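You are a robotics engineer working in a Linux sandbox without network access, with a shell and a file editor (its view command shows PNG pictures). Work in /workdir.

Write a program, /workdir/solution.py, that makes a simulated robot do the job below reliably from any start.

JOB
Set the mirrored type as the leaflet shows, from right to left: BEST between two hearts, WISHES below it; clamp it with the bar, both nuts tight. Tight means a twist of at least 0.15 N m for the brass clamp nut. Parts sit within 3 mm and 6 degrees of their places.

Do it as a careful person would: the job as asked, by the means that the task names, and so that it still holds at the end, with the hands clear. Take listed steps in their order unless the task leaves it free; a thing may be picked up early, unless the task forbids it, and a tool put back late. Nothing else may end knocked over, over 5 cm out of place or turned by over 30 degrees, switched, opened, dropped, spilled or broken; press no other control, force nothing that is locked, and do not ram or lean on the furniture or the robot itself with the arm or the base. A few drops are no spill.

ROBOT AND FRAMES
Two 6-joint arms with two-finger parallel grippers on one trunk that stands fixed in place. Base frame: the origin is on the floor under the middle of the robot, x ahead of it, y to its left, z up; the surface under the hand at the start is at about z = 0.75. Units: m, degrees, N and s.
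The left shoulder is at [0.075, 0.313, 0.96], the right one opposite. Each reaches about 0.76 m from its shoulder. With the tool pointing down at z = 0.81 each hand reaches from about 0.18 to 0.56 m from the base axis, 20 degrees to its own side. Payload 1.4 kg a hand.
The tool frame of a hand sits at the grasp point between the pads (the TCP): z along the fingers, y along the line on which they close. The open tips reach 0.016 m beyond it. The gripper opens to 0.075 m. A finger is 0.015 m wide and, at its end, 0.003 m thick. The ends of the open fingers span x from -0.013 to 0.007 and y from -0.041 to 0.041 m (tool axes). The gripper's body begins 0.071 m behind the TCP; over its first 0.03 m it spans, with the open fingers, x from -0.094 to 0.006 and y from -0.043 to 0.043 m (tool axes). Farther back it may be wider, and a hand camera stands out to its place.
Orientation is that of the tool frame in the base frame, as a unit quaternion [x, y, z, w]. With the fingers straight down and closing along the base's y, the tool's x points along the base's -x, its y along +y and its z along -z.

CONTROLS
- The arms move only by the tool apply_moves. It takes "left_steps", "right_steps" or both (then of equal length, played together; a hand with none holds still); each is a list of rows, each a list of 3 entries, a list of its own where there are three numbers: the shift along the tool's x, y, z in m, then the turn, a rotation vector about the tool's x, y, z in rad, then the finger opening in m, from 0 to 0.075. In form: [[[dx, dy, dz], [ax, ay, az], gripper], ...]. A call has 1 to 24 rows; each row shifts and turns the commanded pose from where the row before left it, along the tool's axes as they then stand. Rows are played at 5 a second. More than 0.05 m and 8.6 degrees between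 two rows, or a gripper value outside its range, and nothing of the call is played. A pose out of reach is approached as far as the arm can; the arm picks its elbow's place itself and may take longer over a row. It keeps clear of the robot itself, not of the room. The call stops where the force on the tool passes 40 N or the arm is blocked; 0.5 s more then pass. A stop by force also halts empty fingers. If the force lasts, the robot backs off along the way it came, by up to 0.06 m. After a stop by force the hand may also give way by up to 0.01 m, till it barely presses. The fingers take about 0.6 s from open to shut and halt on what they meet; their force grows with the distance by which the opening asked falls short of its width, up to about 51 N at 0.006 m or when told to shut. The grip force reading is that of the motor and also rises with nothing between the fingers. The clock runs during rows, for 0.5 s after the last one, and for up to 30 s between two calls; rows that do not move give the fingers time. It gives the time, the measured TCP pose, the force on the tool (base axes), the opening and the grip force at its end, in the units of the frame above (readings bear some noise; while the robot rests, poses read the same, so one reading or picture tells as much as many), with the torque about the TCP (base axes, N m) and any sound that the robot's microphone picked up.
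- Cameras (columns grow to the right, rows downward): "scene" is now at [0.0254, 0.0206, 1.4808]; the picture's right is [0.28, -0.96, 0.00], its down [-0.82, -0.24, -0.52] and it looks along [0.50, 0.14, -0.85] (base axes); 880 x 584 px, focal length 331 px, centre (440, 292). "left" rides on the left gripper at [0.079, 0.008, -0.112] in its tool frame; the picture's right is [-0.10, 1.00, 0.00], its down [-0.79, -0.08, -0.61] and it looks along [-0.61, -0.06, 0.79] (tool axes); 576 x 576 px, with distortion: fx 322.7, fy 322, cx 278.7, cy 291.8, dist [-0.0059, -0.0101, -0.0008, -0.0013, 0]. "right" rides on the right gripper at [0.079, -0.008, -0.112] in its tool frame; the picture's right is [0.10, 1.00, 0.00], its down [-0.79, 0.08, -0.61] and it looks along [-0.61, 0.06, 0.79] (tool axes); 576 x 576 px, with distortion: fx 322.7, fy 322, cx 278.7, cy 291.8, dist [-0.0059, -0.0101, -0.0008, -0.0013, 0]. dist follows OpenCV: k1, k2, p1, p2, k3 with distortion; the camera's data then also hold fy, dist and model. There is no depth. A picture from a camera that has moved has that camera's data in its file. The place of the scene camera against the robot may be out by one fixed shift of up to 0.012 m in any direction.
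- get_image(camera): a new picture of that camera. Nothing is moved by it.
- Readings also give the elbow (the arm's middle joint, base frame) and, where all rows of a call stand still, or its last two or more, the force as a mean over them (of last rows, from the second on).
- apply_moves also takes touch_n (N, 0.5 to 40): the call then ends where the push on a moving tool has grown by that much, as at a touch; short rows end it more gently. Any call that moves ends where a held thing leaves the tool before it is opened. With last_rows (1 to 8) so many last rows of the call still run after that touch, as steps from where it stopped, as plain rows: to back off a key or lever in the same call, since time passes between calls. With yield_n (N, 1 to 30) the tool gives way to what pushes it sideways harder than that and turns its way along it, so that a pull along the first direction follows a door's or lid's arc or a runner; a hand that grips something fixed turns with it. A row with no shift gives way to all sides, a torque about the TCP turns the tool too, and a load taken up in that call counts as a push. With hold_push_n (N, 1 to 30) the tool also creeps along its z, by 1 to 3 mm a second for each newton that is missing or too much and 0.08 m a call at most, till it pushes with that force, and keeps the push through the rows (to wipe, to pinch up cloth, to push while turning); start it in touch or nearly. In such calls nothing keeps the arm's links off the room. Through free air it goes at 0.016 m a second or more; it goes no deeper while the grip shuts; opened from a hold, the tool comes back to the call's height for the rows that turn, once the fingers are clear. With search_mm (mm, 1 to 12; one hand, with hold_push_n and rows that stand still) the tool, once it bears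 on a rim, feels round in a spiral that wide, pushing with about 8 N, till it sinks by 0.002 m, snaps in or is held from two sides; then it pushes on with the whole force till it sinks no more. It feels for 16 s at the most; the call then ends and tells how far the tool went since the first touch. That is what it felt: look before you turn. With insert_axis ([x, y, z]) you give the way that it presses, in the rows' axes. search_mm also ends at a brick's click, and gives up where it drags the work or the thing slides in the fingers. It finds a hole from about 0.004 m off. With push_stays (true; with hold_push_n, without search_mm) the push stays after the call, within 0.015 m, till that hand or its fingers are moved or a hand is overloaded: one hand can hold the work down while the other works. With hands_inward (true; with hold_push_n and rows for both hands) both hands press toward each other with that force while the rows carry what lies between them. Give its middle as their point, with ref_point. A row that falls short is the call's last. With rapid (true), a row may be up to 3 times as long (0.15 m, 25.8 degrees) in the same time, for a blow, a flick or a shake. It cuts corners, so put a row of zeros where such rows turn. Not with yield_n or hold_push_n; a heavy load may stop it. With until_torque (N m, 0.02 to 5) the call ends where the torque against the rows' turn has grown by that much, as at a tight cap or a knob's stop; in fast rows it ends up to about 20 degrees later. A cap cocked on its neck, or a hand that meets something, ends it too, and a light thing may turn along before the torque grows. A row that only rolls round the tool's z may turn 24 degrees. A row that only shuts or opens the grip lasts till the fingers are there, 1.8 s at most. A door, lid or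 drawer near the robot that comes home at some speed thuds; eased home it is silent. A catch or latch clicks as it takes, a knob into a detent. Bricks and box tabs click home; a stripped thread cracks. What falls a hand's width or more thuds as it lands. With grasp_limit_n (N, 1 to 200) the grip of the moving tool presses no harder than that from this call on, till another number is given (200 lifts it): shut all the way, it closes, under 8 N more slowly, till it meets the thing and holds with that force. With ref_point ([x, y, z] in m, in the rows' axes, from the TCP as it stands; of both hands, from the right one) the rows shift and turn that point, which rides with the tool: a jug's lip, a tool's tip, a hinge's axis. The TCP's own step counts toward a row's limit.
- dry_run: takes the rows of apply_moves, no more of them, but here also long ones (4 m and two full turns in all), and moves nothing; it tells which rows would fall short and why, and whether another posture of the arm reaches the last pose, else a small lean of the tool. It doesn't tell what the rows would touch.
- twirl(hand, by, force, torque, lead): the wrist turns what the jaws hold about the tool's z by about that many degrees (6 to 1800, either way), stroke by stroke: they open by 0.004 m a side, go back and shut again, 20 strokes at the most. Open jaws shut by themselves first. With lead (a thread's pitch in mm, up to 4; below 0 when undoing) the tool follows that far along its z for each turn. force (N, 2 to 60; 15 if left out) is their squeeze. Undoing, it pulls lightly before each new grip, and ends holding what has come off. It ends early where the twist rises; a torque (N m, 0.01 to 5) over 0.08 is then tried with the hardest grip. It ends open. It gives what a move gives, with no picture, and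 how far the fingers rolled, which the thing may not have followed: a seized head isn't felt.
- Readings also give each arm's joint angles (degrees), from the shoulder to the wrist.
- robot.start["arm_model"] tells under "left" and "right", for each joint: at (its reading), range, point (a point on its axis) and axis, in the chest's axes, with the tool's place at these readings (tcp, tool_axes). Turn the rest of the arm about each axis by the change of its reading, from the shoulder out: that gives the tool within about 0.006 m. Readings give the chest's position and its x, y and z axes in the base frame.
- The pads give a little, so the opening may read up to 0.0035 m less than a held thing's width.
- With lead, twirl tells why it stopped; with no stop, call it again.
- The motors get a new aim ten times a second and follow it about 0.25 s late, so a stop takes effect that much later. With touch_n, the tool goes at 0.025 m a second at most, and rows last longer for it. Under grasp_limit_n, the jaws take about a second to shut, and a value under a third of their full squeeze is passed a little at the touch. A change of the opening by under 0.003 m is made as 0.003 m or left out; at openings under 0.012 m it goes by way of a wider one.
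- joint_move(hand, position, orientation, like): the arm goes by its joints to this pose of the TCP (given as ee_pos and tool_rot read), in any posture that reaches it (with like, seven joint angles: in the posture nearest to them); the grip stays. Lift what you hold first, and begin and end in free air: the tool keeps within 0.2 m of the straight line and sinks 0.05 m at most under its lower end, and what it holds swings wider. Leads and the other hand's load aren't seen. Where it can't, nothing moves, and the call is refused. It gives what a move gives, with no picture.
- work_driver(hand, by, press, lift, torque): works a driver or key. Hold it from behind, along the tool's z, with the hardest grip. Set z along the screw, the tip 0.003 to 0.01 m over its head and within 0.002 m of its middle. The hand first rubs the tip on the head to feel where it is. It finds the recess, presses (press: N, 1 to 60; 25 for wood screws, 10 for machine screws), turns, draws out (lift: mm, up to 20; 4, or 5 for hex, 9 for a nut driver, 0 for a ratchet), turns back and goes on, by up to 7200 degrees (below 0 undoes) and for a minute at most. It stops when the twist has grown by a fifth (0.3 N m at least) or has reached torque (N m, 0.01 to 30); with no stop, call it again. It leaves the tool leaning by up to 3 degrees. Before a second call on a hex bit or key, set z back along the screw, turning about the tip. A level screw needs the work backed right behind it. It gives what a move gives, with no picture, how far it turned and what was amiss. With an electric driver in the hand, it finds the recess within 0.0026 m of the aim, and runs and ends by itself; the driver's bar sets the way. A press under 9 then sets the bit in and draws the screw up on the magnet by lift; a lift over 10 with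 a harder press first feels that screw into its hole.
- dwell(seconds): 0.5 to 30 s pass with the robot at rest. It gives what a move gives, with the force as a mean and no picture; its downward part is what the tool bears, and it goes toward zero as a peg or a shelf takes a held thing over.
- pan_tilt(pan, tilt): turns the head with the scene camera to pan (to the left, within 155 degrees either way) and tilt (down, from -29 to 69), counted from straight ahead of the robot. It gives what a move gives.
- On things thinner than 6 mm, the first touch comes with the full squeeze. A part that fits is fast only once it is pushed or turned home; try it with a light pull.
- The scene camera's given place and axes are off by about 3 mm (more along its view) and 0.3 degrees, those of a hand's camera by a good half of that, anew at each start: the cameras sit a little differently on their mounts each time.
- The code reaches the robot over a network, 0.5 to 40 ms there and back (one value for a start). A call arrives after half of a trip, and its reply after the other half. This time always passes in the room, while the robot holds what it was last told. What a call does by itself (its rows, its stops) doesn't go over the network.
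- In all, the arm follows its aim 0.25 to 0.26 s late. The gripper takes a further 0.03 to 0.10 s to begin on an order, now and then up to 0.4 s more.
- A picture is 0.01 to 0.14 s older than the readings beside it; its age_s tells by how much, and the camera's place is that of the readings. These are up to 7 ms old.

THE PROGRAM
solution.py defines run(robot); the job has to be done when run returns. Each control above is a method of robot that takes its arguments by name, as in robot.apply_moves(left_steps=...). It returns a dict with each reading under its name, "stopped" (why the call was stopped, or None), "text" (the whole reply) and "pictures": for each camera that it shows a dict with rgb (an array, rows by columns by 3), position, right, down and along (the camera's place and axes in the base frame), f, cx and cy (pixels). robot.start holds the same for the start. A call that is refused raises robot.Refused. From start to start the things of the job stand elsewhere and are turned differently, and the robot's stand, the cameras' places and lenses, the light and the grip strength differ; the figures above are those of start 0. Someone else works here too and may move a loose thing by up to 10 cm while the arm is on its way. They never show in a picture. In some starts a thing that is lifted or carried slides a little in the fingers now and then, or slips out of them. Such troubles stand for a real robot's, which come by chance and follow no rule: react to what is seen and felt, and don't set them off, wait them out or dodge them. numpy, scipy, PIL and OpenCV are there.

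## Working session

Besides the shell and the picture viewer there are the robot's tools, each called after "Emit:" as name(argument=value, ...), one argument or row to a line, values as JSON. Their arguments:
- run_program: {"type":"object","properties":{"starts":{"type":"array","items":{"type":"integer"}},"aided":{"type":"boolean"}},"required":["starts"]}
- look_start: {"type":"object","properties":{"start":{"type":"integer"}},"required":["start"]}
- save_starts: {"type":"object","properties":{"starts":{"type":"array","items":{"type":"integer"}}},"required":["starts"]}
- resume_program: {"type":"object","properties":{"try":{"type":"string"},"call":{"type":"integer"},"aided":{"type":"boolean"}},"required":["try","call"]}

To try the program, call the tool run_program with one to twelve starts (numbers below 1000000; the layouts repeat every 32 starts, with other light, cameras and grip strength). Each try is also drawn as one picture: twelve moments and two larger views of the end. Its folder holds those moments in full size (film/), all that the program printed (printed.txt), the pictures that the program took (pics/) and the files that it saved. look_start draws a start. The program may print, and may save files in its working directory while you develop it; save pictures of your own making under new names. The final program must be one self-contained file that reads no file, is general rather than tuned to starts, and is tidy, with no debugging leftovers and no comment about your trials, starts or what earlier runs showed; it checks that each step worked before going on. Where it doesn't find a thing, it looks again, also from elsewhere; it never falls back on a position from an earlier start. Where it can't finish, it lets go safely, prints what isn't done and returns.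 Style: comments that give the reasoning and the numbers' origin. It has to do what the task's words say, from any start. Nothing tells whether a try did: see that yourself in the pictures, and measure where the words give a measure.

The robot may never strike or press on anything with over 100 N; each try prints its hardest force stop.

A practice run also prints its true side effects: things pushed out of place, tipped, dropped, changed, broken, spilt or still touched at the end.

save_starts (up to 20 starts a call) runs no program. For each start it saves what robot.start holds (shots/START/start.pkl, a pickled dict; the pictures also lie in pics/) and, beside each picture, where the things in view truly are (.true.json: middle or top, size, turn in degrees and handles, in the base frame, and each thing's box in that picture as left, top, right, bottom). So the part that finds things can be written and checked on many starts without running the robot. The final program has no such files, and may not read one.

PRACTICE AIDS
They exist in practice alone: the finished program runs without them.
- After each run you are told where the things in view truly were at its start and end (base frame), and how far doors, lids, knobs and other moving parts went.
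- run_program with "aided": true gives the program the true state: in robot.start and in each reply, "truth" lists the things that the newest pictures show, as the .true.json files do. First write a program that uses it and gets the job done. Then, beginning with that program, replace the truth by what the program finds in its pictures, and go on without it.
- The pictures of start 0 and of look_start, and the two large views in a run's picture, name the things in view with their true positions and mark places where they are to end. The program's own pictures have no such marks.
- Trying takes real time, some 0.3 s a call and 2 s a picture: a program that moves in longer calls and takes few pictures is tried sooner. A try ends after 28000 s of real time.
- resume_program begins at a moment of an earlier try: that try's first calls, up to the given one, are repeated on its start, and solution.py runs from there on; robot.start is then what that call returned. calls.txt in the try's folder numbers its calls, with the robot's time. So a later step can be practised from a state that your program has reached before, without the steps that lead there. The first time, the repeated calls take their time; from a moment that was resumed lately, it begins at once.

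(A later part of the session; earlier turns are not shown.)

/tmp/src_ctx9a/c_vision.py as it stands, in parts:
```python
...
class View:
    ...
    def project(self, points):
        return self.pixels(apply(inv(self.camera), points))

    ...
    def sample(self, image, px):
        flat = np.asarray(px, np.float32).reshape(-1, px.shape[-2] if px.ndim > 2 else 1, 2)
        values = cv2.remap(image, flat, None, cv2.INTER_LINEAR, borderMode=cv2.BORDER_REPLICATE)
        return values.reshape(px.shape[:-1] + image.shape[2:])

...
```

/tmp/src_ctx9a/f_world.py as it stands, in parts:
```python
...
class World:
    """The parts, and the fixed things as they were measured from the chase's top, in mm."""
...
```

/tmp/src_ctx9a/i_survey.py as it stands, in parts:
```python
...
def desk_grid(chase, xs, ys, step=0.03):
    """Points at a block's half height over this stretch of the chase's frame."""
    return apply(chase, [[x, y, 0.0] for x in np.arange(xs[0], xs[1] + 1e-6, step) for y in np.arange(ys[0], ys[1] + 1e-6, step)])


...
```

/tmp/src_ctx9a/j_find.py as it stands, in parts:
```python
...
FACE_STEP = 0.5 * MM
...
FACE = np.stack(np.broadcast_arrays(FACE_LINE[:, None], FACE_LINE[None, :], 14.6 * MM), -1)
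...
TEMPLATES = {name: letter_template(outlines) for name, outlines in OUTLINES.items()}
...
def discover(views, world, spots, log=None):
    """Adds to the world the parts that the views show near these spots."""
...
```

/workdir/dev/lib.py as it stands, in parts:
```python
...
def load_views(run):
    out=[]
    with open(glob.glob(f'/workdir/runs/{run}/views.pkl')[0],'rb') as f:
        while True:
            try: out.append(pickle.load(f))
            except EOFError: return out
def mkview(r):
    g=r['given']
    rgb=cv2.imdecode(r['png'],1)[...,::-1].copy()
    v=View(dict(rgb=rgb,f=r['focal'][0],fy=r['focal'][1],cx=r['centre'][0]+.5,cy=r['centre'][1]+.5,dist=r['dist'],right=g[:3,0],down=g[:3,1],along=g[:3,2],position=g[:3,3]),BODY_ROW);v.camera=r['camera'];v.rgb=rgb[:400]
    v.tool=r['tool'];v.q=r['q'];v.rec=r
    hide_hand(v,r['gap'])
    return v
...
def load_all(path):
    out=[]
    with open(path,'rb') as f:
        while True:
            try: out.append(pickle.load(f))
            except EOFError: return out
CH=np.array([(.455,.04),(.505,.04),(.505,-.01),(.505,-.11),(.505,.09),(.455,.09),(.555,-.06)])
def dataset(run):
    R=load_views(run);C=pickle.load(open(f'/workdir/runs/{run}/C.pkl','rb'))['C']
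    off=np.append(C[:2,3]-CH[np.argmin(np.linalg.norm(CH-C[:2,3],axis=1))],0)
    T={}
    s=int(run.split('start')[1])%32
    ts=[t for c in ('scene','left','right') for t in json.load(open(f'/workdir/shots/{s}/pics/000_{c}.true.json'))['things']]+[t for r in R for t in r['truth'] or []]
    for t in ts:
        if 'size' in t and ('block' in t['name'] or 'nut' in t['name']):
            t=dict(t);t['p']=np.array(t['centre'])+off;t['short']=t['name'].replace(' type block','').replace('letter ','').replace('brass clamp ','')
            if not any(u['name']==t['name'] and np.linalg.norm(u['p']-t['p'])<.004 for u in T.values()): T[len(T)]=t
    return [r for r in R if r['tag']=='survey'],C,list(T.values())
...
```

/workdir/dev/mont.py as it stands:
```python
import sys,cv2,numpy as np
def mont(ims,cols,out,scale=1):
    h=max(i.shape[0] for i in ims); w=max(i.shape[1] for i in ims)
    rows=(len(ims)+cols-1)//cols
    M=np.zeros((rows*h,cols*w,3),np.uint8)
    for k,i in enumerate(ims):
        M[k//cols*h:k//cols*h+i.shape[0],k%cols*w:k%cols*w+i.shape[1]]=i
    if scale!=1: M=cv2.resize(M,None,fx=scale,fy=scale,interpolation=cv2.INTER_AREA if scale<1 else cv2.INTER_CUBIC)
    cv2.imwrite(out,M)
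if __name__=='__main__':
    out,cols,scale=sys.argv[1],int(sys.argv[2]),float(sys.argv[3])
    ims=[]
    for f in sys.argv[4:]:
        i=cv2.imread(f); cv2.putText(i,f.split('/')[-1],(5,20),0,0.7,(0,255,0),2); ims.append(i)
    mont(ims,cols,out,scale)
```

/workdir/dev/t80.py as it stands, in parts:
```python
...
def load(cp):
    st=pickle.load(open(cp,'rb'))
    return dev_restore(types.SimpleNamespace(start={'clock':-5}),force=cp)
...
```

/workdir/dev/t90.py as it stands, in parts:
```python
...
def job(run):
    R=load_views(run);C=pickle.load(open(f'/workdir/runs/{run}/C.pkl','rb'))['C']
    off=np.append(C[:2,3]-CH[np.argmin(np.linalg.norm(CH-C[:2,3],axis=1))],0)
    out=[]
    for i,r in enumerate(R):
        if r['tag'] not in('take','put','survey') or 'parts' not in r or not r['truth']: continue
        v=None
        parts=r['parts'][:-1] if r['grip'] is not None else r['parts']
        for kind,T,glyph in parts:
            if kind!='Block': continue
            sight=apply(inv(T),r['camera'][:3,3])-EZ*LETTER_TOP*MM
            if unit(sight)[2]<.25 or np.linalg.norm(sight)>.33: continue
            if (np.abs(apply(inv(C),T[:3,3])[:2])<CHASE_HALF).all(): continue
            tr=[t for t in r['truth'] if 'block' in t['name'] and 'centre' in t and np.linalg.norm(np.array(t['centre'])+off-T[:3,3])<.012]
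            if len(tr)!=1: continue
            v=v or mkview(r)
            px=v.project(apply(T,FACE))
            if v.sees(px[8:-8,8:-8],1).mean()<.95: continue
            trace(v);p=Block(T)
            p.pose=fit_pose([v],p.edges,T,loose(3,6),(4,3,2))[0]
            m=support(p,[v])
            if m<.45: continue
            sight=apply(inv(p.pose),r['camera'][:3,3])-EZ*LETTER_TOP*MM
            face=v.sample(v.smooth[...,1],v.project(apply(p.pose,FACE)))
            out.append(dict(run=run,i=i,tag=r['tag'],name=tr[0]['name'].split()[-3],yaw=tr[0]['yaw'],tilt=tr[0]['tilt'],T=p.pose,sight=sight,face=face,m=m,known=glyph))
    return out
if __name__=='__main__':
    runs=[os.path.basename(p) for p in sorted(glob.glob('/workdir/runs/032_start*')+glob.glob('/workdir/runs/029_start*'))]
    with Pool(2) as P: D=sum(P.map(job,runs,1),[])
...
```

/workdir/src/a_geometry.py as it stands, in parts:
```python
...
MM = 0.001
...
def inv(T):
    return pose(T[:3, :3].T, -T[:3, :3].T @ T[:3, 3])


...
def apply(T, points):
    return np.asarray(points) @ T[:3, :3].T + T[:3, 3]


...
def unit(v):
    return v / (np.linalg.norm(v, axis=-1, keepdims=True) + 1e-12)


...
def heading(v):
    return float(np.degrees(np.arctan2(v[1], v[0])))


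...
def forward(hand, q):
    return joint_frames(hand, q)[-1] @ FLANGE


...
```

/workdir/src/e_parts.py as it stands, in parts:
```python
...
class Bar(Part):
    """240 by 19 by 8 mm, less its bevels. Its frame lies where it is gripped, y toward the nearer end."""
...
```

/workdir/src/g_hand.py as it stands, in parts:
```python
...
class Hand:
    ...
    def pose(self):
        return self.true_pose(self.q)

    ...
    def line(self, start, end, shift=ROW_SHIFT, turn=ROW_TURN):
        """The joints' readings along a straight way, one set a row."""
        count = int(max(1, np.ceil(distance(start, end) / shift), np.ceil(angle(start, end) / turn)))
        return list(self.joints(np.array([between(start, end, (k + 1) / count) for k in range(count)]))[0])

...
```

```bash
cd /workdir/dev; python3 - <<'E'
s=open('t90.py').read()
s=s.replace("face=v.sample(v.smooth[...,1],v.project(apply(p.pose,FACE)))","L=(np.arange(68)-33.5)*FACE_STEP;F2=np.stack(np.broadcast_arrays(L[:,None],L[None,:],14.6*MM),-1);face=v.sample(v.smooth[...,1],v.project(apply(p.pose,F2)))")
s=s.replace("glob.glob('/workdir/runs/029_start*')","glob.glob('/workdir/runs/029_start*')+glob.glob('/workdir/runs/028_start*')")
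open('t90.py','w').write(s)
E
OMP_NUM_THREADS=1 python3 t90.py
cat > t91.py <<'E'
from lib import *
D=[d for d in pickle.load(open('/tmp/letters.pkl','rb')) if d['tilt']<30]
names=list(TEMPLATES)
def peak(m):
    i,j=np.unravel_index(m.argmax(),m.shape);out=m[i,j]
    for line,k in((m[:,j],i),(m[i],j)):
        if 0<k<len(line)-1:
            a,b,c=line[k-1:k+2];out+=(a-c)**2/(8*(2*b-a-c)+1e-9)
    return out
for crop,pk in((8,np.max),(8,peak),(4,peak),(0,peak)):
    rows=[]
    for d in D:
        f=d['face'][crop:68-crop,crop:68-crop].copy();M=np.array([[pk(cv2.matchTemplate(im,TEMPLATES[n],cv2.TM_CCOEFF_NORMED)) for n in names] for im in (f,f[::-1,::-1].copy())])
        t,b=np.unravel_index(M.argmax(),M.shape);el=unit(d['sight'])[2];w=(el*.2/np.linalg.norm(d['sight']))**2
        second=np.sort(M.max(0))[-2]
        true=d['name'].upper() if d['name']!='heart' else 'heart'
        yaw=heading(d['T'][:3,0])+180*t
        dy=(yaw-90-d['yaw']+180)%360-180
        rows.append((names[b]==true,abs(dy)<60,el,w,M.max(),M.max()-second,M[t,b]-M[1-t,b],names[b],true,d['run'],d['i'],d['tag']))
    ok=np.array([r[0] for r in rows]);A=np.array([r[2:7] for r in rows]);ori=np.array([r[1] for r in rows])
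    print('== crop',crop,pk.__name__,len(rows))
    for r in rows:
        if not r[0] and r[4]>.68 and r[3]>.07: print(np.array(r[2:7]),r[7:])
    print(' below .78:',(ok&(A[:,1]>.1)&(A[:,2]<.78)).sum(),'below .7',(ok&(A[:,1]>.1)&(A[:,2]<.7)).sum(),'of',(ok&(A[:,1]>.1)).sum())
    for g in 'SH':
        s=np.array([r[8]==g for r in rows])&ok&(A[:,2]>.7)&(A[:,1]>.1)
        print(' ',g,s.sum(),(~ori[s]).sum(),'turn',np.percentile(A[s&ori,4],[0,5,50])*100,'wrong:',A[s&~ori][:,[0,1,2,4]].T*[[1],[1],[1],[100]])
E
python3 t91.py
```

```text
2267
== crop 8 max 2079
[0.25 0.1  0.88 0.19 0.  ] ('I', 'T', '028_start10', 125, 'put')
[0.64 0.35 0.84 0.02 0.6 ] ('F', 'E', '028_start14', 31, 'take')
[0.55 0.24 0.79 0.   0.  ] ('I', 'H', '028_start24', 51, 'take')
[0.48 0.26 0.68 0.28 0.7 ] ('F', 'E', '028_start8', 57, 'take')
[0.44 0.07 0.68 0.19 0.3 ] ('heart', 'S', '028_start8', 113, 'take')
[0.31 0.08 0.73 0.12 0.24] ('heart', 'A', '029_start16', 84, 'take')
[0.35 0.19 0.72 0.14 0.  ] ('I', 'H', '029_start17', 81, 'put')
[0.49 0.09 0.7  0.07 0.  ] ('I', 'T', '029_start18', 123, 'survey')
[0.26 0.11 0.69 0.02 0.05] ('heart', 'W', '029_start19', 77, 'put')
[0.34 0.19 0.7  0.13 0.05] ('heart', 'W', '029_start22', 43, 'put')
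[0.48 0.11 0.73 0.06 0.09] ('heart', 'W', '029_start22', 49, 'take')
[0.23 0.09 0.72 0.15 0.11] ('heart', 'W', '032_start18', 104, 'put')
[0.43 0.08 0.92 0.02 0.  ] ('I', 'T', '032_start21', 59, 'take')
[0.74 0.8  0.75 0.08 0.  ] ('I', 'T', '032_start21', 77, 'take')
[0.93 1.23 0.71 0.16 0.66] ('F', 'E', '032_start26', 61, 'take')
[0.91 1.33 0.7  0.18 0.69] ('F', 'E', '032_start26', 62, 'take')
[1.   1.17 0.82 0.04 0.  ] ('I', 'T', '032_start26', 71, 'take')
 below .78: 78 below .7 49 of 1895
  S 437 9 turn [1.22 2.71 4.63] wrong: [[0.43 0.69 0.61 0.76 0.83 0.83 0.66 0.61 0.73]
 [0.14 0.81 0.51 0.33 0.3  0.31 0.43 0.25 0.39]
 [0.79 0.76 0.71 0.82 0.87 0.8  0.86 0.77 0.8 ]
 [0.23 2.18 5.7  1.51 0.22 2.81 0.7  1.69 0.42]]
  H 173 21 turn [0.02 0.28 1.06] wrong: [[0.42 0.73 0.51 0.51 0.74 0.57 0.46 0.59 0.73 0.88 0.88 0.63 0.75 0.69 0.89 0.9  0.76 0.65 0.65 0.76 0.75]
 [0.27 0.63 0.17 0.18 0.62 0.25 0.11 0.18 0.28 1.04 1.13 0.58 0.63 0.54 1.03 1.38 0.78 0.61 0.18 0.3  0.55]
 [0.79 0.95 0.86 0.87 0.92 0.95 0.9  0.9  0.94 0.93 0.97 0.9  0.91 0.91 0.94 0.93 0.9  0.93 0.93 0.88 0.91]
 [0.   0.5  0.12 0.27 0.12 0.1  0.41 0.1  0.59 0.36 0.18 0.39 0.03 4.46 2.49 0.13 0.83 0.19 0.27 0.06 0.  ]]
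== crop 8 peak 2079
[0.25 0.1  0.88 0.19 0.  ] ('I', 'T', '028_start10', 125, 'put')
[0.64 0.35 0.84 0.02 0.6 ] ('F', 'E', '028_start14', 31, 'take')
[0.55 0.24 0.79 0.   0.  ] ('I', 'H', '028_start24', 51, 'take')
[0.48 0.26 0.69 0.29 0.71] ('F', 'E', '028_start8', 57, 'take')
[0.44 0.07 0.68 0.19 0.3 ] ('heart', 'S', '028_start8', 113, 'take')
[0.31 0.08 0.73 0.12 0.24] ('heart', 'A', '029_start16', 84, 'take')
[0.35 0.19 0.72 0.14 0.  ] ('I', 'H', '029_start17', 81, 'put')
[0.49 0.09 0.71 0.07 0.  ] ('I', 'T', '029_start18', 123, 'survey')
[0.26 0.11 0.69 0.02 0.05] ('heart', 'W', '029_start19', 77, 'put')
[0.34 0.19 0.7  0.13 0.05] ('heart', 'W', '029_start22', 43, 'put')
[0.48 0.11 0.73 0.06 0.09] ('heart', 'W', '029_start22', 49, 'take')
[0.23 0.09 0.72 0.15 0.11] ('heart', 'W', '032_start18', 104, 'put')
[0.43 0.08 0.92 0.02 0.  ] ('I', 'T', '032_start21', 59, 'take')
[0.74 0.8  0.75 0.08 0.  ] ('I', 'T', '032_start21', 77, 'take')
[0.93 1.23 0.71 0.15 0.66] ('F', 'E', '032_start26', 61, 'take')
[0.91 1.33 0.71 0.18 0.69] ('F', 'E', '032_start26', 62, 'take')
[1.   1.17 0.82 0.04 0.  ] ('I', 'T', '032_start26', 71, 'take')
 below .78: 76 below .7 49 of 1895
  S 437 8 turn [0.06 3.03 4.64] wrong: [[0.43 0.69 0.61 0.76 0.83 0.83 0.61 0.73]
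 [0.14 0.81 0.51 0.33 0.3  0.31 0.25 0.39]
 [0.79 0.77 0.72 0.82 0.88 0.8  0.77 0.8 ]
 [0.23 2.35 6.03 1.32 0.47 2.8  1.47 0.53]]
  H 173 15 turn [0.   0.21 1.1 ] wrong: [[0.73 0.51 0.51 0.57 0.46 0.73 0.88 0.88 0.63 0.59 0.69 0.89 0.76 0.65 0.65]
 [0.63 0.17 0.18 0.25 0.11 0.28 1.04 1.13 0.58 0.53 0.54 1.03 0.78 0.18 0.21]
 [0.95 0.86 0.87 0.95 0.91 0.95 0.94 0.97 0.91 0.92 0.91 0.94 0.91 0.93 0.91]
 [0.27 0.1  0.13 0.07 0.24 0.5  0.26 0.2  0.16 0.05 4.45 2.57 0.43 0.09 0.01]]
== crop 4 peak 2079
[0.25 0.1  0.94 0.18 0.  ] ('I', 'T', '028_start10', 125, 'put')
[0.64 0.35 0.84 0.02 0.59] ('F', 'E', '028_start14', 31, 'take')
[0.48 0.26 0.69 0.08 0.57] ('F', 'E', '028_start8', 57, 'take')
[0.44 0.07 0.75 0.2  0.16] ('heart', 'S', '028_start8', 113, 'take')
[0.31 0.08 0.8  0.07 0.28] ('heart', 'A', '029_start16', 84, 'take')
[0.44 0.14 0.76 0.01 0.39] ('F', 'E', '029_start17', 73, 'take')
[0.35 0.19 0.72 0.14 0.  ] ('I', 'H', '029_start17', 81, 'put')
[0.26 0.11 0.69 0.02 0.05] ('heart', 'W', '029_start19', 77, 'put')
[0.34 0.19 0.7  0.13 0.02] ('heart', 'W', '029_start22', 43, 'put')
[0.48 0.11 0.73 0.06 0.09] ('heart', 'W', '029_start22', 49, 'take')
[0.23 0.09 0.72 0.15 0.11] ('heart', 'W', '032_start18', 104, 'put')
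[0.43 0.08 0.92 0.02 0.  ] ('I', 'T', '032_start21', 59, 'take')
[0.93 1.23 0.71 0.05 0.48] ('F', 'E', '032_start26', 61, 'take')
[0.91 1.33 0.71 0.   0.45] ('F', 'E', '032_start26', 62, 'take')
 below .78: 38 below .7 12 of 1929
  S 455 0 turn [0.07 3.04 4.64] wrong: []
  H 175 13 turn [0.   0.23 1.1 ] wrong: [[0.51 0.51 0.57 0.46 0.73 0.88 0.88 0.63 0.59 0.33 0.76 0.65 0.65]
 [0.17 0.18 0.25 0.11 0.28 1.04 1.13 0.58 0.53 0.1  0.78 0.18 0.21]
 [0.86 0.87 0.95 0.91 0.95 0.94 0.97 0.91 0.92 0.82 0.91 0.93 0.91]
 [0.1  0.13 0.07 0.24 0.5  0.26 0.2  0.16 0.05 5.02 0.43 0.09 0.01]]
== crop 0 peak 2079
[0.25 0.1  0.94 0.12 0.  ] ('I', 'T', '028_start10', 125, 'put')
[0.64 0.35 0.84 0.02 0.4 ] ('F', 'E', '028_start14', 31, 'take')
[0.44 0.07 0.75 0.19 0.07] ('heart', 'S', '028_start8', 113, 'take')
[0.31 0.08 0.8  0.07 0.28] ('heart', 'A', '029_start16', 84, 'take')
[0.44 0.14 0.76 0.01 0.4 ] ('F', 'E', '029_start17', 73, 'take')
[0.26 0.11 0.69 0.02 0.05] ('heart', 'W', '029_start19', 77, 'put')
[0.34 0.19 0.7  0.13 0.02] ('heart', 'W', '029_start22', 43, 'put')
[0.48 0.11 0.73 0.06 0.09] ('heart', 'W', '029_start22', 49, 'take')
[0.23 0.09 0.72 0.15 0.11] ('heart', 'W', '032_start18', 104, 'put')
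[0.43 0.08 0.92 0.02 0.  ] ('I', 'T', '032_start21', 59, 'take')
 below .78: 32 below .7 7 of 1937
  S 456 0 turn [0.07 3.04 4.63] wrong: []
  H 176 13 turn [0.   0.24 1.1 ] wrong: [[0.51 0.51 0.57 0.46 0.73 0.88 0.88 0.63 0.59 0.33 0.76 0.65 0.65]
 [0.17 0.18 0.25 0.11 0.28 1.04 1.13 0.58 0.53 0.1  0.78 0.18 0.21]
 [0.86 0.87 0.95 0.91 0.95 0.94 0.97 0.91 0.92 0.89 0.91 0.93 0.91]
 [0.1  0.13 0.07 0.24 0.5  0.26 0.2  0.16 0.05 1.49 0.43 0.09 0.01]]
```

```bash
cd /workdir/dev; cat > t93.py <<'E'
from lib import *
D=[d for d in pickle.load(open('/tmp/letters.pkl','rb')) if d['tilt']<30 and d['name']=='h']
T=TEMPLATES['H'];S=(T+T[::-1,::-1])/2;Asym=(T-T[::-1,::-1])/2
gy,gx=np.gradient(S);Y,X=np.mgrid[:42,:38]-np.array([20.5,18.5])[:,None,None]
gyy=np.gradient(gy,axis=0);gxx=np.gradient(gx,axis=1)
sets={'a':[1+0*S,gx,gy],'b':[1+0*S,gx,gy,X*gx,Y*gy,X*gy,Y*gx],'c':[1+0*S,gx,gy,X*gx,Y*gy,X*gy,Y*gx,X,Y,gxx,gyy,abs(gx),abs(gy)],'d':[1+0*S,gx,gy,X*gx,Y*gy,X*gy,Y*gx,X,Y,gxx,gyy,abs(gx),abs(gy),S*X,S*Y]}
for name,cols in sets.items():
  for lg in (0,1):
    out=[]
    for d in D:
        f=d['face'];m=cv2.matchTemplate(f,S,cv2.TM_CCOEFF_NORMED)
        el=unit(d['sight'])[2];w=(el*.2/np.linalg.norm(d['sight']))**2
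        if m.max()<.78 or w<.1 or el<.4: continue
        i,j=np.unravel_index(m.argmax(),m.shape);p=f[i:i+42,j:j+38]
        if lg: p=p**2.2
        c=np.linalg.lstsq(np.stack([Asym,S]+cols,-1).reshape(-1,len(cols)+2),p.ravel(),rcond=None)[0]
        dy=(heading(d['T'][:3,0])-90-d['yaw']+180)%360-180
        out.append((c[0]/c[1]*(1 if abs(dy)<60 else -1),w,el))
    o=np.array(out);print(name,lg,len(o),(o[:,0]<0).sum(),np.percentile(o[:,0],[0,5,25,50,75,95]),'w>.5',(o[o[:,1]>.5,0]<0).sum(),np.percentile(o[o[:,1]>.5,0],[0,5,50]))
E
python3 t93.py
```

```text
a 0 171 21 [-1.75 -0.46  0.49  0.85  1.1   1.71] w>.5 7 [-0.84 -0.04  0.93]
a 1 171 22 [-1.6  -0.56  0.43  0.81  1.08  1.86] w>.5 7 [-1.03 -0.21  0.84]
b 0 171 21 [-1.75 -0.46  0.49  0.84  1.1   1.7 ] w>.5 7 [-0.84 -0.04  0.93]
b 1 171 22 [-1.6  -0.56  0.43  0.81  1.07  1.86] w>.5 7 [-1.02 -0.21  0.84]
c 0 171 20 [-1.27 -0.35  0.34  0.67  0.85  1.35] w>.5 6 [-0.57 -0.1   0.71]
c 1 171 23 [-1.06 -0.46  0.27  0.56  0.75  1.25] w>.5 9 [-0.6  -0.09  0.61]
d 0 171 21 [-1.34 -0.34  0.33  0.63  0.83  1.31] w>.5 6 [-0.61 -0.1   0.65]
d 1 171 27 [-1.26 -0.45  0.22  0.53  0.74  1.28] w>.5 11 [-0.67 -0.16  0.54]
```

```bash
cd /workdir/dev; cat > t93.py <<'E'
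from lib import *
D=[d for d in pickle.load(open('/tmp/letters.pkl','rb')) if d['tilt']<30 and d['name']=='h']
T=TEMPLATES['H'];S=(T+T[::-1,::-1])/2;Asym=(T-T[::-1,::-1])/2
gy,gx=np.gradient(S);Y,X=np.mgrid[:42,:38]-np.array([20.5,18.5])[:,None,None]
cols=[1+0*S,gx,gy]
out=[]
for d in D:
    f=d['face'];m=cv2.matchTemplate(f,S,cv2.TM_CCOEFF_NORMED)
    el=unit(d['sight'])[2];w=(el*.2/np.linalg.norm(d['sight']))**2
    if m.max()<.78 or w<.1 or el<.4: continue
    i,j=np.unravel_index(m.argmax(),m.shape);p=f[i:i+42,j:j+38]
    c=np.linalg.lstsq(np.stack([Asym,S]+cols,-1).reshape(-1,len(cols)+2),p.ravel(),rcond=None)[0]
    dy=(heading(d['T'][:3,0])-90-d['yaw']+180)%360-180;sg=1 if abs(dy)<60 else -1
    out.append((c[0]/c[1]*sg,sg*d['sight'][0]/d['sight'][2],sg*d['sight'][1]/d['sight'][2],w,el,d['T'][0,0]*sg,d['T'][1,0]*sg,d['run'],d['i'],d['tag']))
o=np.array([x[:7] for x in out])
A=np.column_stack([np.ones(len(o)),o[:,1],o[:,2],o[:,5],o[:,6]]);c=np.linalg.lstsq(A,o[:,0],rcond=None)[0];print(c,np.std(o[:,0]),np.std(o[:,0]-A@c))
r=o[:,0]-c[1]*o[:,1];print((r<0).sum(),np.percentile(r,[0,5,25,50]))
for x in out:
    if x[0]<0: print(np.array(x[:7]),x[7:])
E
python3 t93.py
```

```text
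[ 0.76  0.53 -0.06 -0.15 -0.01] 0.6527664538799829 0.47463909416063876
14 [-0.78 -0.1   0.53  0.81]
[-0.08 -0.57 -0.08  0.74  0.87  0.02 -1.  ] ('028_start12', 85, 'take')
[-0.42 -1.7   0.08  0.17  0.51  0.48  0.88] ('028_start13', 34, 'take')
[-0.55 -1.71  0.1   0.18  0.51  0.47  0.88] ('028_start13', 35, 'take')
[-0.02 -1.08 -0.95  0.25  0.57 -0.26 -0.97] ('029_start16', 58, 'take')
[-1.29 -1.79 -0.57  0.11  0.47  0.66  0.75] ('029_start22', 54, 'take')
[-1.75 -1.84 -0.59  0.11  0.46  0.67  0.74] ('029_start22', 55, 'take')
[-1.06 -0.91  0.26  0.28  0.73  0.64  0.77] ('029_start22', 72, 'survey')
[-0.24 -0.98 -0.22  0.3   0.7   0.67  0.74] ('029_start22', 73, 'survey')
[-0.84 -0.53 -0.05  1.04  0.88  0.65  0.76] ('029_start22', 117, 'take')
[-0.37 -0.53 -0.03  1.13  0.88  1.   -0.01] ('029_start22', 120, 'put')
[-0.04 -1.47 -0.11  0.51  0.56  0.86 -0.51] ('032_start21', 117, 'put')
[-0.35 -2.06 -0.24  0.15  0.43  1.    0.05] ('032_start25', 61, 'take')
[-0.   -0.9   0.47  0.62  0.7   1.   -0.01] ('032_start25', 100, 'take')
[-0.34 -1.14  0.34  0.61  0.65  0.86  0.51] ('032_start28', 61, 'take')
[-0.51 -0.87  0.77  0.18  0.65  0.86  0.51] ('032_start28', 104, 'survey')
[-0.35 -0.63  0.27  0.33  0.83  0.86  0.52] ('032_start28', 106, 'survey')
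[-1.25 -1.16 -0.09  0.21  0.65 -0.31 -0.95] ('032_start31', 62, 'survey')
[-0.02 -0.01  0.85  0.3   0.76 -0.35 -0.94] ('032_start31', 92, 'survey')
[-0.92 -0.49 -0.05  0.39  0.9  -0.33 -0.94] ('032_start31', 99, 'survey')
[-0.74 -1.45 -0.43  0.14  0.55 -0.4  -0.91] ('032_start31', 146, 'survey')
[-0.22 -0.76 -0.42  0.55  0.75 -0.38 -0.92] ('032_start31', 152, 'put')
```

```bash
cd /workdir; sed -n 68,90p runs/032_start20/dev.txt | cut -c1-240; echo ----; sed -n 70,100p runs/032_start23/dev.txt | cut -c1-240; echo ----; sed -n 28,66p runs/032_start31/dev.txt | cut -c1-240; sed -n 200,216p runs/032_start31/dev.txt | cut -c1-240; grep -h "stroke" runs/032_start*/dev.txt | awk '$3>16' | sed 's/.* M \([-0-9.]*\) .*/\1/' | sort -g | tail -5
```

```text
   chase [-0.59  0.1   0.  ] 0.81 508 1
   verdict -5.0 [ 0.1  -0.23  0.03] 0.3 0.69
   chase [-2.57  1.98  0.32] 0.86 460 1
   misses 3:0.5
   SET 3 [('s', [0, 1, 0], 0, -90.0)]
CHECKPOINT fill3 t=316.4
## T block left cost 2.02 at [ 97. 236.   3.] up [-0. -0.  1.] z [ 0.34  0.   -0.94] w 22.0 home t=316
   reached [-0.1   0.37 -0.03]
   STOP stopped in row 3 (left hand): the held thing left the tool; the commanded pose is now the measured one [0.0, -0.03, 0.0] 
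   FAIL: the left hand was stopped: stopped in row 3 (left hand): the held thing left the tool; the commanded pose is now the measured one
   found [('block', '0.81', [93, 261])]
## block right cost 3.40 at [-95. 189. -11.] up [0. 1. 0.] z [-0.77 -0.   -0.64] w 22.0 ('stop', array([-180.,  -90.]), array([0.  , 0.17, 0.98])) t=343
   changed: the E block lies otherwise than it seemed
## block left cost 3.93 at [ 93. 261.  -2.] up [-0.  1.  0.] z [-0.5   0.   -0.87] w 22.0 ('stop', array([-120.,   60.]), array([0.  , 0.34, 0.94])) t=357
   reached [ 0.09 -0.46  0.38]
   took 0.58 [-2.36  1.2   1.11] 0.1 0.021
   put T block 0.81 [-4.33 -5.27  0.03] 179.9
## T block left cost 1.91 at [-124.   55.   -6.] up [-0.  0.  1.] z [ 0.34  0.   -0.94] w 22.0 home t=383
   reached [ 0.1  -0.11 -0.13]
   took 0.75 [ 2.45  1.17 -0.73] 0.0 0.021
   chase [-0.3   1.37  0.86] 0.86 665 1
   hover 0.75 [ 0.32 -3.72 -0.9 ]
   above  [ 8.3 -4.3  5.4] rot [-12.2  -9.5   0.8] ('err', [2.4, 4.4, 0.1], ([8, 4, 15], 15, -90.0))
----
   verdict -8.7 [-0.55 -2.44 -2.52] 2.5 0.71
   chase [-0.64 -0.98  0.34] 0.87 539 1
   misses 0:0.7 1:0.7 2:0.5
   SET 2 [('e', [-1, 0, 0], 0, -90.0)]
CHECKPOINT fill2 t=295.0
## S block right cost 1.43 at [  -9. -354.   -6.] up [0. 0. 1.] z [-0.34 -0.   -0.94] w 22.0 home t=295
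   reached [-0.18 -0.83 -1.17]
   took 0.81 [1.5  1.08 2.69] 0.1 0.0211
   chase [4.92 4.43 1.72] 0.83 620 9
   FAIL: something was in the way of the S block
   chase [-0.08 -0.84  0.49] 0.83 672 6
   chase [-0.4  -1.01  1.12] 0.85 718 1
   chase [ 1.43 -3.45 -0.6 ] 0.87 458 1
   chase [1.71 1.55 0.48] 0.87 678 5
   chase [ 0.22 -0.23  0.07] 0.89 661 1
   chase [-0.3  -1.67  0.41] 0.94 601 1
   misses 0:0.6 1:0.7 2:0.5
   found []
## S block left cost 1.86 at [-15. 318.   3.] up [0. 0. 1.] z [-0.17  0.   -0.98] w 22.0 home t=370
   reached [ 0.87  1.87 -0.41]
   took 0.81 [-0.42  0.09  1.62] 0.2 0.0211
   chase [0.58 0.74 0.06] 0.89 470 1
   hover 0.80 [-0.96 -0.86  0.03]
   above  [ 3.7 -5.5  4.2] rot [-12.1  -9.1   0.7] ('err', [-0.1, 5.7, 3.4], ([1, 4, 17], 15, -90.0))
   land   [ 5.1 -4.8 -5.1] rot [-12.2  -9.    1.2] ('err', [-1.6, 3.8, 2.7], ([1, 3, 7], 15, -90.0))
   corner [-0.9 -0.  -8.8] rot [-11.8  -8.6   1.1] ('err', [1.3, 0.3, 4.5], ([-2, 4, 5], 15, -90.0))
   press  [ 0.1 -1.8 -8.8] rot [-0.6  0.2 -0.1] ('err', [-1.1, 2.6, 3.2], ([-1, 1, 0], 0, -90.0))
   chase [ 0.3   0.8  -0.58] 0.90 468 1
   verdict -8.4 [-0.21 -2.43 -2.34] 2.4 0.75
   chase [-0.47  0.4   0.28] 0.94 586 1
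   misses 0:1.1 1:0.7 2:0.0 3:0.7
----
   chase [ 0.27 -0.56 -0.07] 0.78 474 1
   hover 0.70 [-1.42 -2.25 -1.23]
   above  [ 6.5 -3.4  5.9] rot [-11.9  -8.9   0.8] ('err', [2.1, 0.7, -0.3], ([6, 1, 15], 14, -89.0))
   land   [ 3.6 -4.  -3.2] rot [-12.   -8.8   1. ] ('err', [1.9, 0.1, -0.1], ([3, 0, 6], 14, -89.0))
   corner [-5.1  2.6 -4. ] rot [-11.9  -8.    0.8] ('err', [5.4, -3.4, -0.1], ([-2, 3, 5], 14, -90.0))
   press  [-2.2 -0.1 -5.3] rot [-0.5  0.4  0.3] ('err', [2.0, -0.1, -0.2], ([0, 0, 0], 1, -89.0))
   chase [-0.18 -1.54  0.4 ] 0.73 352 9
   verdict -5.5 [0.11 0.22 0.04] 0.2 0.54
   chase [-1.45  1.39  0.45] 0.88 554 1
   misses 1:9.0
   SET 1 []
   chase [ 0.22 -0.7   0.14] 0.74 511 9
   chase [ 0.84 -1.64 -0.04] 0.68 503 9
   chase [ 1.25 -1.65 -0.34] 0.77 492 1
   misses 0:0.2 1:9.0
   displaced B block 1 0.00 [-0.   -0.04 -0.61] [-0.11 -0.07  0.28]
   STOP stopped in row 5 (right hand): the held thing left the tool; the commanded pose is now the measured one [0.01, 0.0, -0.02] 
   found []
CHECKPOINT fill1 t=251.3
## block left cost 4.49 at [ 40. 354. -11.] up [-0.  1. -0.] z [-0.77  0.   -0.64] w 22.0 ('stop', array([-120.,   60.]), array([0.  , 0.17, 0.98])) t=251
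   changed: the T block lies otherwise than it seemed
## block right cost 5.66 at [ -39. -363.  -11.] up [-0.  1.  0.] z [-0. -0. -1.] w 22.0 ('stop', array([-180.,   30.]), array([0., 1., 0.])) t=258
   reached [ 0.12  0.48 -1.  ]
   took 0.74 [-0.68  1.42 -2.33] 0.1 0.0211
   put block 0.72 [ 0.39 -2.43  0.03] 1.2
## block left cost 4.39 at [-180.   28.  -11.] up [0. 1. 0.] z [ 0.5   0.   -0.87] w 22.0 ('stop', array([-120.,  120.]), array([0.  , 0.17, 0.98])) t=281
   reached [ 0.02 -0.36  0.32]
   took 0.67 [1.47 0.02 0.83] 0.0 0.0211
   put I block 0.80 [-2.27  4.83 -0.15] 0.4
   found [('block', '0.62', [-162, -169])]
## block right cost 5.04 at [-162. -169.  -11.] up [-0.  1.  0.] z [ 0.34 -0.   -0.94] w 22.0 ('stop', array([-120.,  -30.]), array([0.  , 0.34, 0.94])) t=352
   reached [-0.97 -0.02 -0.25]
   foot; again [ 2.15 -0.83 -1.62]
   opening 0.0271
   FAIL: the block isn't where it should be
   found [('H block', '0.65', [-122, -154]), ('block', '0.60', [-163, -167])]
## block right cost 5.72 at [-163. -167.  -11.] up [-0.  1.  0.] z [-0. -0. -1.] w 22.0 ('stop', array([-180.,  -60.]), array([0., 1., 0.])) t=384
   reached [ 0.43 -0.17  0.69]
   took 0.77 [-1.41  1.93  0.3 ] 0.1 0.021
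   press  [-2.4 -0.2 -5.4] rot [-0.3  0.6 -0.3] ('err', [1.3, 1.3, 0.0], ([-1, 1, 0], 0, -90.0))
   chase [-0.52  0.19 -1.06] 0.87 582 1
   verdict -4.2 [-0.46 -0.78  0.74] 0.9 0.55
   chase [-2.24  2.39 -0.27] 0.90 433 3
   misses 4:0.7 5:0.5 7:0.0 8:0.5
   SET 8 [('s', [0, 1, 0], 0, -90.0)]
CHECKPOINT fill8 t=721.7
## H block right cost 1.41 at [-105. -203.   -6.] up [-0.  0.  1.] z [-0.34  0.   -0.94] w 22.0 home t=721
   FAIL: the H block isn't where it should be
   found [('nut', '0.66', [23, -135])]
## H block right cost 1.41 at [-122. -154.   -6.] up [-0. -0.  1.] z [-0.34  0.   -0.94] w 22.0 home t=741
   reached [-0.63 -0.    0.28]
   took 0.69 [-0.82  1.65  0.22] 0.2 0.0211
   chase [-0.94  1.84 -0.55] 0.90 699 1
   hover 0.72 [-0.22  0.68  0.35]
   above  [ 3.8 -4.3  3.6] rot [-12.1  -8.8   0.9] ('err', [0.7, 2.5, 0.1], ([2, 2, 13], 15, -90.0))
   land   [ 3.8 -4.1 -3.6] rot [-12.   -9.1   1.3] ('err', [0.7, 2.2, 0.2], ([2, 2, 6], 16, -89.0))
0.11
0.11
0.11
0.11
0.12
```

```bash
cd /workdir/dev; python3 - <<'E'
from lib import *
M=load_all('/workdir/runs/032_start31/moves.pkl')
for m in M:
    if 195<m['clock']<256: print('%.1f'%m['clock'],m['hand'],m['tag'],m['gap'],forward(m['hand'],m['q'])[:3,3]*1000,np.array(m['F']),m['stopped'])
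R=load_views('032_start31')
for i,r in enumerate(R):
    if 180<r['clock']<256: print(i,r['tag'],r['clock'],r['gap'],[(t['centre'],t['tilt'],t['yaw']) for t in r['truth'] or [] if ' b ' in t['name']])
E
```

```text
195.2 right take 0.0342 [382.2 -15.4 808.4] [ 4.3  2.4 -0.5] None
196.2 right take 0.0342 [382.1 -18.1 792.1] [ 2.5  1.9 -0.1] None
197.1 right take 0.0342 [380.6 -16.7 778.2] [5.1 2.1 0.1] None
198.4 right take 0.0211 [380.3 -17.8 777.2] [ 1.  -0.4  0.3] None
199.6 right take 0.0211 [379.1 -19.1 818.8] [-4.3 -2.4  0.1] None
201.2 right set1 0.0211 [520.2 -42.2 834. ] [ 1.1 -0.2 -1.2] None
202.3 right set1 0.0211 [525.8 -44.6 825.3] [-4.8 -1.3  0.3] None
203.2 right set1 0.0211 [529.8 -43.4 815.1] [3.1 2.3 0. ] None
204.2 right set1 0.0211 [530.  -46.4 805.5] [0.4 1.6 1.3] None
205.7 right set1 0.0211 [527.2 -46.7 796.4] [1.1 0.9 3.5] None
208.2 right set1 0.0211 [518.9 -40.4 795.7] [ 6.6 -1.5  4.5] None
211.4 right set1 0.0211 [525.7 -47.9 790.4] [-1.9 -1.1  3.7] None
212.3 right set1 0.0211 [525.6 -47.3 790.9] [-4.5 -2.2  0.4] None
213.3 right set1 0.0294 [525.2 -47.1 788.3] [-0.2  0.5 -0.1] None
214.4 right set1 0.0294 [523.5 -49.3 825.2] [-0.4  0.4 -0.6] None
216.1 right proof 0.0294 [416.2 -51.  844.2] [ 4.6  1.9 -1.2] None
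217.6 right survey 0.0294 [499.4 -99.2 859.8] [-2.9 -1.1 -0.3] None
218.9 right survey 0.0294 [485.4 -40.6 860.9] [-4.6 -4.  -0.7] None
222.8 right survey 0.0294 [499.7 -51.7 858.9] [-4.  -2.9 -1.2] None
225.7 right survey 0.0294 [ 448.1 -147.1  906.4] [ 4.6  0.2 -0.3] None
229.6 right survey 0.0281 [501.5 -95.2 871.2] [ 2.4  0.2 -0.6] None
229.6 right survey 0.0281 [501.5 -95.2 871.2] [ 2.4  0.2 -0.6] None
233.4 right survey 0.0281 [ 492.1 -117.8  895.8] [4.8 2.6 0.6] None
235.0 right survey 0.0281 [ 559.5 -110.2  905.5] [-8.6 -4.5 -1.5] None
236.8 right survey 0.0281 [ 516.9 -118.2  854.8] [ 6.2  2.3 -0.1] None
240.0 right survey 0.0281 [ 272.7 -440.1  924.7] [2.6 0.  0.8] None
244.1 left survey 0.075 [496.   45.  911.4] [-1.   0.6 -0.3] None
245.9 left survey 0.075 [548.   80.5 900. ] [-4.9  1.9 -1.7] None
251.3 left survey 0.075 [502.8 106.9 861.2] [ 6.1 -1.   0. ] None
50 take 180.3 0.0192 [([0.565, -0.243, 0.81], 1, -46.0)]
51 put 182.8 0.0192 [([0.384, -0.01, 0.815], 0, -60.0)]
52 put 190.6 0.0552 [([0.383, -0.013, 0.765], 0, -61.0)]
53 take 194.2 0.0582 [([0.383, -0.013, 0.765], 0, -61.0)]
54 take 199.6 0.0211 [([0.382, -0.014, 0.807], 1, -61.0)]
55 set1 201.2 0.0211 [([0.523, -0.041, 0.823], 14, -89.0)]
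56 set1 211.4 0.0211 [([0.527, -0.046, 0.78], 1, -89.0)]
57 proof 216.1 0.0294 [([0.418, -0.049, 0.837], 4, -90.0)]
58 survey 217.6 0.0294 [([0.499, -0.098, 0.854], 3, -120.0)]
59 survey 218.9 0.0294 [([0.485, -0.04, 0.854], 22, -125.0)]
60 survey 222.8 0.0294 [([0.495, -0.042, 0.853], 25, 125.0)]
61 survey 225.7 0.0294 [([0.446, -0.136, 0.904], 43, 90.0)]
62 survey 229.6 0.0281 [([0.345, -0.177, 0.76], 90, 15.0)]
63 survey 233.4 0.0281 [([0.345, -0.177, 0.76], 90, 15.0)]
64 survey 235.0 0.0281 [([0.345, -0.177, 0.76], 90, 15.0)]
65 survey 236.8 0.0281 [([0.345, -0.177, 0.76], 90, 15.0)]
66 survey 244.1 0.075 [([0.345, -0.177, 0.76], 90, 15.0)]
67 survey 245.9 0.075 [([0.345, -0.177, 0.76], 90, 15.0)]
68 survey 251.3 0.075 [([0.345, -0.177, 0.76], 90, 15.0)]
```

```bash
cd /workdir/dev; python3 show.py 032_start31 54:58 zoom
```

```text
(no output)
```

View /tmp/a.png

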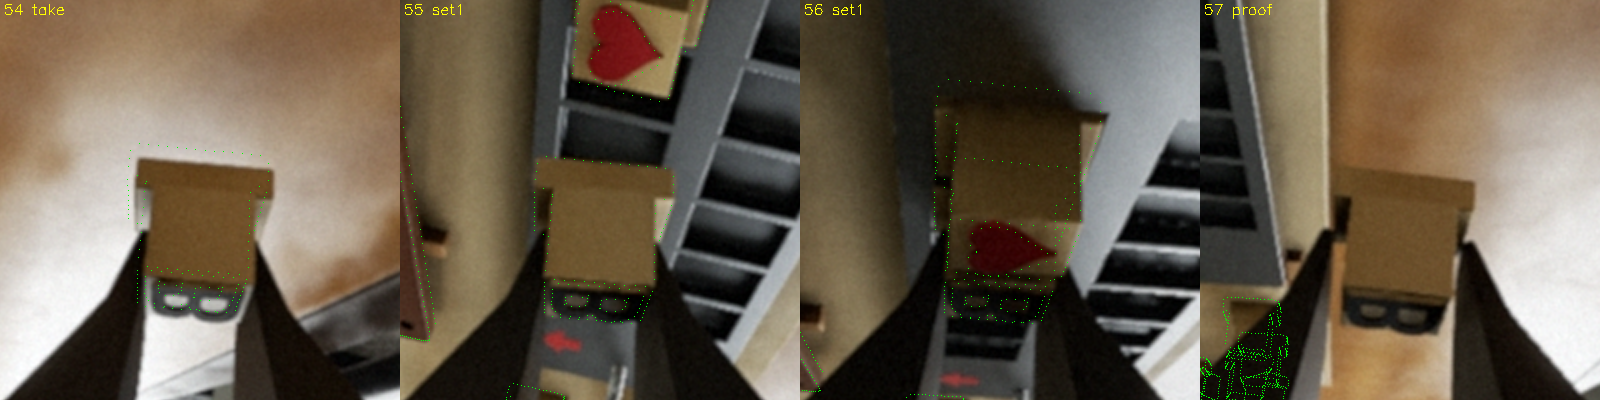

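```bash
cd /workdir/dev; python3 - <<'E'
from lib import *
G=[];dz=[]
for run in sorted(glob.glob('/workdir/runs/0[23][2789]_start*/moves.pkl')):
    M=load_all(run)
    for a,b,c in zip(M,M[1:],M[2:]):
        if a['tag'].startswith('set') and b['tag']==a['tag'] and a['gap']<.024 and b['gap']>.025:
            G.append((b['gap'],c['gap']));dz.append((forward(b['hand'],b['q'])-forward(a['hand'],a['q']))[2,3]*1000)
            if b['gap']>.0287 or c['gap']>.0287 or b['gap']<.027: print(run[14:25],b['clock'],b['tag'],b['gap'],c['gap'],dz[-1])
print(len(G),collections.Counter(g[0] for g in G),np.percentile(dz,[0,5,50,95,100]))
E
```

```text
027_start10 488.8 set6 0.0294 0.0281 -3.3000000000001917
027_start10 611.3 set8 0.034 0.034 -0.2999999999997449
027_start10 675.9 set8 0.034 0.034 -1.2999999999999678
027_start10 819.4 set9 0.034 0.034 -0.20000000000020002
027_start10 883.6 set9 0.034 0.034 -0.09999999999965592
027_start10 993.8 set10 0.0294 0.0281 -0.700000000000145
027_start3/ 375.3 set3 0.034 0.034 -1.0000000000000009
027_start3/ 443.3 set3 0.034 0.034 -0.39999999999995595
027_start3/ 606.6 set4 0.034 0.034 -0.600000000000489
027_start3/ 666.9 set4 0.034 0.034 -5.2000000000002045
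027_start3/ 1045.3 set5 0.034 0.034 -1.2000000000000899
027_start3/ 1152.4 set5 0.034 0.034 -1.1999999999998678
027_start7/ 193.4 set2 0.0342 0.0342 0.500000000000056
027_start7/ 273.9 set3 0.034 0.034 -1.5999999999999348
028_start10 291.9 set1 0.034 0.034 1.1102230246251565e-13
028_start10 385.9 set1 0.034 0.034 2.220446049250313e-13
028_start10 1096.8 set9 0.034 0.034 2.220446049250313e-13
028_start24 571.9 set9 0.0341 0.0341 -0.19999999999986695
032_start23 322.9 set3 0.034 0.034 -1.200000000000201
032_start31 213.3 set1 0.0294 0.0294 -2.5999999999999357
435 Counter({0.0281: 239, 0.028: 90, 0.0282: 56, 0.0279: 20, 0.034: 15, 0.0278: 7, 0.0294: 3, 0.0277: 3, 0.0342: 1, 0.0341: 1}) [-5.2 -2.8 -0.5  0.6  3.4]
```

```bash
cd /workdir/dev; cat t56.py; cat ed.py; cp -r ../src /tmp/src_ctx10a
```

```text
from lib import *
import lib,types
from t35 import offline_hands
lib.dbg=print
for run in ['014_start'+a for a in sys.argv[1:]] or SURVEYS:
    R,C,TR=dataset(run);V=[mkview(r) for r in R];W=World(C);hands=offline_hands(run)
    W.parts.append(Bar(C@bar_between(np.array([.096,.12,0]),np.array([.096,-.12,0]))))
    sp=desk_grid(C,(-.23,.16),(-.39,.39));l=apply(inv(C),sp);sp=sp[~((l[:,0]>.11)&(l[:,1]>.15))]
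    t0=time.time();f=discover(V,W,sp);out=[];t1=time.time()
    false=[(p.name,round(p.merit,2)) for p in f if min(np.linalg.norm(t['p']-p.pose[:3,3]) for t in TR)>.008]
    missed=[t['short'] for t in TR if min(np.linalg.norm(t['p']-p.pose[:3,3]) for p in f)>.008]
    for p in W.parts:
        if isinstance(p,Block) and p.glyph is None:
            t=min(TR,key=lambda t:np.linalg.norm(t['p']-p.pose[:3,3]));p.glyph=t['short'].upper() if len(t['short'])==1 else t['short']
    job=Job.__new__(Job);job.world=W;job.hands=hands
    def bring(parts,homing,direct):
        m=plan(hands,W,parts[0],homing(parts[0]),direct);out.append('fetch%s%.1f'%(parts[0].glyph,m.cost));
        if m.stopover is not None: parts[0].pose=m.stopover
        else: parts[0].merit=0
    job.bring=bring
    while not job.fetch(): pass
    n=0
    for k in range(12):
        s=''
        for _ in range(5):
            c=[p for p in W.parts if p.glyph==TEXT[k] and not p.home];n+=len(c)
            if not c: s+='none';break
            m,p=min(((plan(hands,W,p,setting_costs(hands,W,p,k)),p) for p in c),key=lambda m:m[0].cost)
            if not np.isfinite(m.cost): s+='INF';W.parts.remove(p);break
            s+='%s%.1f'%(m.hand.name[0],m.cost)+('F' if abs(m.width-.0298)<1e-5 else '')
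            if m.stopover is None: p.pose=C@seat(k);p.home=True;p.pocket=k;s+='(%d)'%np.degrees(np.arcsin(obliqueness(m.hand,C@cornered(k,INSIDE,0,(12,9))@m.grip)));break
            p.pose=m.stopover
        out.append(s)
    print(run,C[:2,3],len(f),'false',false,'missed',missed,'%.1fs %.2fs'%(t1-t0,(time.time()-t1)/n),' '.join(out),flush=True)
def sub(path, old, new):
    path='/workdir/src/'+path+('' if path.endswith('.py') else '.py')
    s=open(path).read()
    assert s.count(old)==1, (path, s.count(old), old)
    open(path,'w').write(s.replace(old,new))
def between(path, start, end, new):
    path='/workdir/src/'+path+('' if path.endswith('.py') else '.py')
    s=open(path).read();a=s.index(start);b=len(s) if end is None else s.index(end,a)
    open(path,'w').write(s[:a]+new+s[b:])
```

```bash
cd /workdir/dev; cat > t94.py <<'E'
# detector regression on the first survey of recent runs: false, missed, misread
from lib import *
from multiprocessing import Pool
def job(run):
    R=load_views(run);C=pickle.load(open(f'/workdir/runs/{run}/C.pkl','rb'))['C']
    first=next(i for i,r in enumerate(R) if r['tag']=='take')
    R=[r for r in R[:first] if r['tag']=='survey']
    bar=[p for p in R[-1]['parts'] if p[0]=='Bar']
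    R=[r for r in R if any(p[0]=='Bar' for p in r['parts'])]
    off=np.append(C[:2,3]-CH[np.argmin(np.linalg.norm(CH-C[:2,3],axis=1))],0);TR=[]
    for t in [t for r in R for t in r['truth'] or []]:
        if 'size' in t and ('block' in t['name'] or 'nut' in t['name']):
            t=dict(t);t['p']=np.array(t['centre'])+off;t['short']=t['name'].replace(' type block','').replace('letter ','').replace('brass clamp ','')
            if not any(np.linalg.norm(u['p']-t['p'])<.004 for u in TR): TR.append(t)
    V=[mkview(r) for r in R];W=World(C);W.parts.append(Bar(bar[0][1]))
    sp=desk_grid(C,(-.23,.16),(-.39,.39));x,y,_=apply(inv(C),sp).T;sp=sp[((x<.11)|(y<.17))&((abs(x)>.06)|(abs(y)>.13))]
    t0=time.time();f=discover(V,W,sp);t0=time.time()-t0
    false=[(p.name,round(p.merit,2)) for p in f if min(np.linalg.norm(t['p']-p.pose[:3,3]) for t in TR)>.008]
    missed=[t['short'] for t in TR if min(np.linalg.norm(t['p']-p.pose[:3,3]) for p in f)>.008]
    bad=[];read=0
    for p in f:
        t=min(TR,key=lambda t:np.linalg.norm(t['p']-p.pose[:3,3]))
        if np.linalg.norm(t['p']-p.pose[:3,3])>.008 or not isinstance(p,Block): continue
        tilt=np.degrees(np.arccos(p.pose[2,2]))
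        if abs(tilt-t['tilt'])>20: bad.append(('stance',t['short'],round(tilt),t['tilt']))
        if p.glyph is None and t['tilt']<30: bad.append(('unread',t['short']))
        if p.glyph is not None:
            read+=1
            if p.glyph.lower()!=t['short']: bad.append((p.glyph,t['short']))
            elif t['tilt']<30 and p.glyph not in 'IN' and abs((heading(p.pose[:3,0])-90-t['yaw']+180)%360-180)>60: bad.append(('turn',p.glyph))
    return '%s %d/%d read %d false %s missed %s bad %s %.0fs'%(run,len(f),len(TR),read,false,missed,bad,t0)
if __name__=='__main__':
    runs=[os.path.basename(p) for p in sorted(glob.glob('/workdir/runs/032_start*')+glob.glob('/workdir/runs/029_start*')+glob.glob('/workdir/runs/028_start*'))]
    with Pool(2) as P:
        for s in P.imap(job,runs): print(s,flush=True)
E
time OMP_NUM_THREADS=1 python3 t94.py > /tmp/det_before.txt; cat /tmp/det_before.txt
```

```text
028_start10 17/17 read 14 false [] missed [] bad [] 7s
028_start11 17/17 read 12 false [] missed [] bad [] 7s
028_start12 17/16 read 12 false [('F block', np.float64(0.62))] missed [] bad [('stance', 'e', 180, 0), ('unread', 'e')] 7s
028_start13 17/17 read 12 false [] missed [] bad [] 8s
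028_start14 17/17 read 12 false [] missed [] bad [] 7s/workdir/dev/t94.py:24: RuntimeWarning: invalid value encountered in arccos
  tilt=np.degrees(np.arccos(p.pose[2,2]))
/workdir/dev/t94.py:24: RuntimeWarning: invalid value encountered in arccos
  tilt=np.degrees(np.arccos(p.pose[2,2]))

real	0m23.838s
user	0m44.937s
sys	0m1.074s
```

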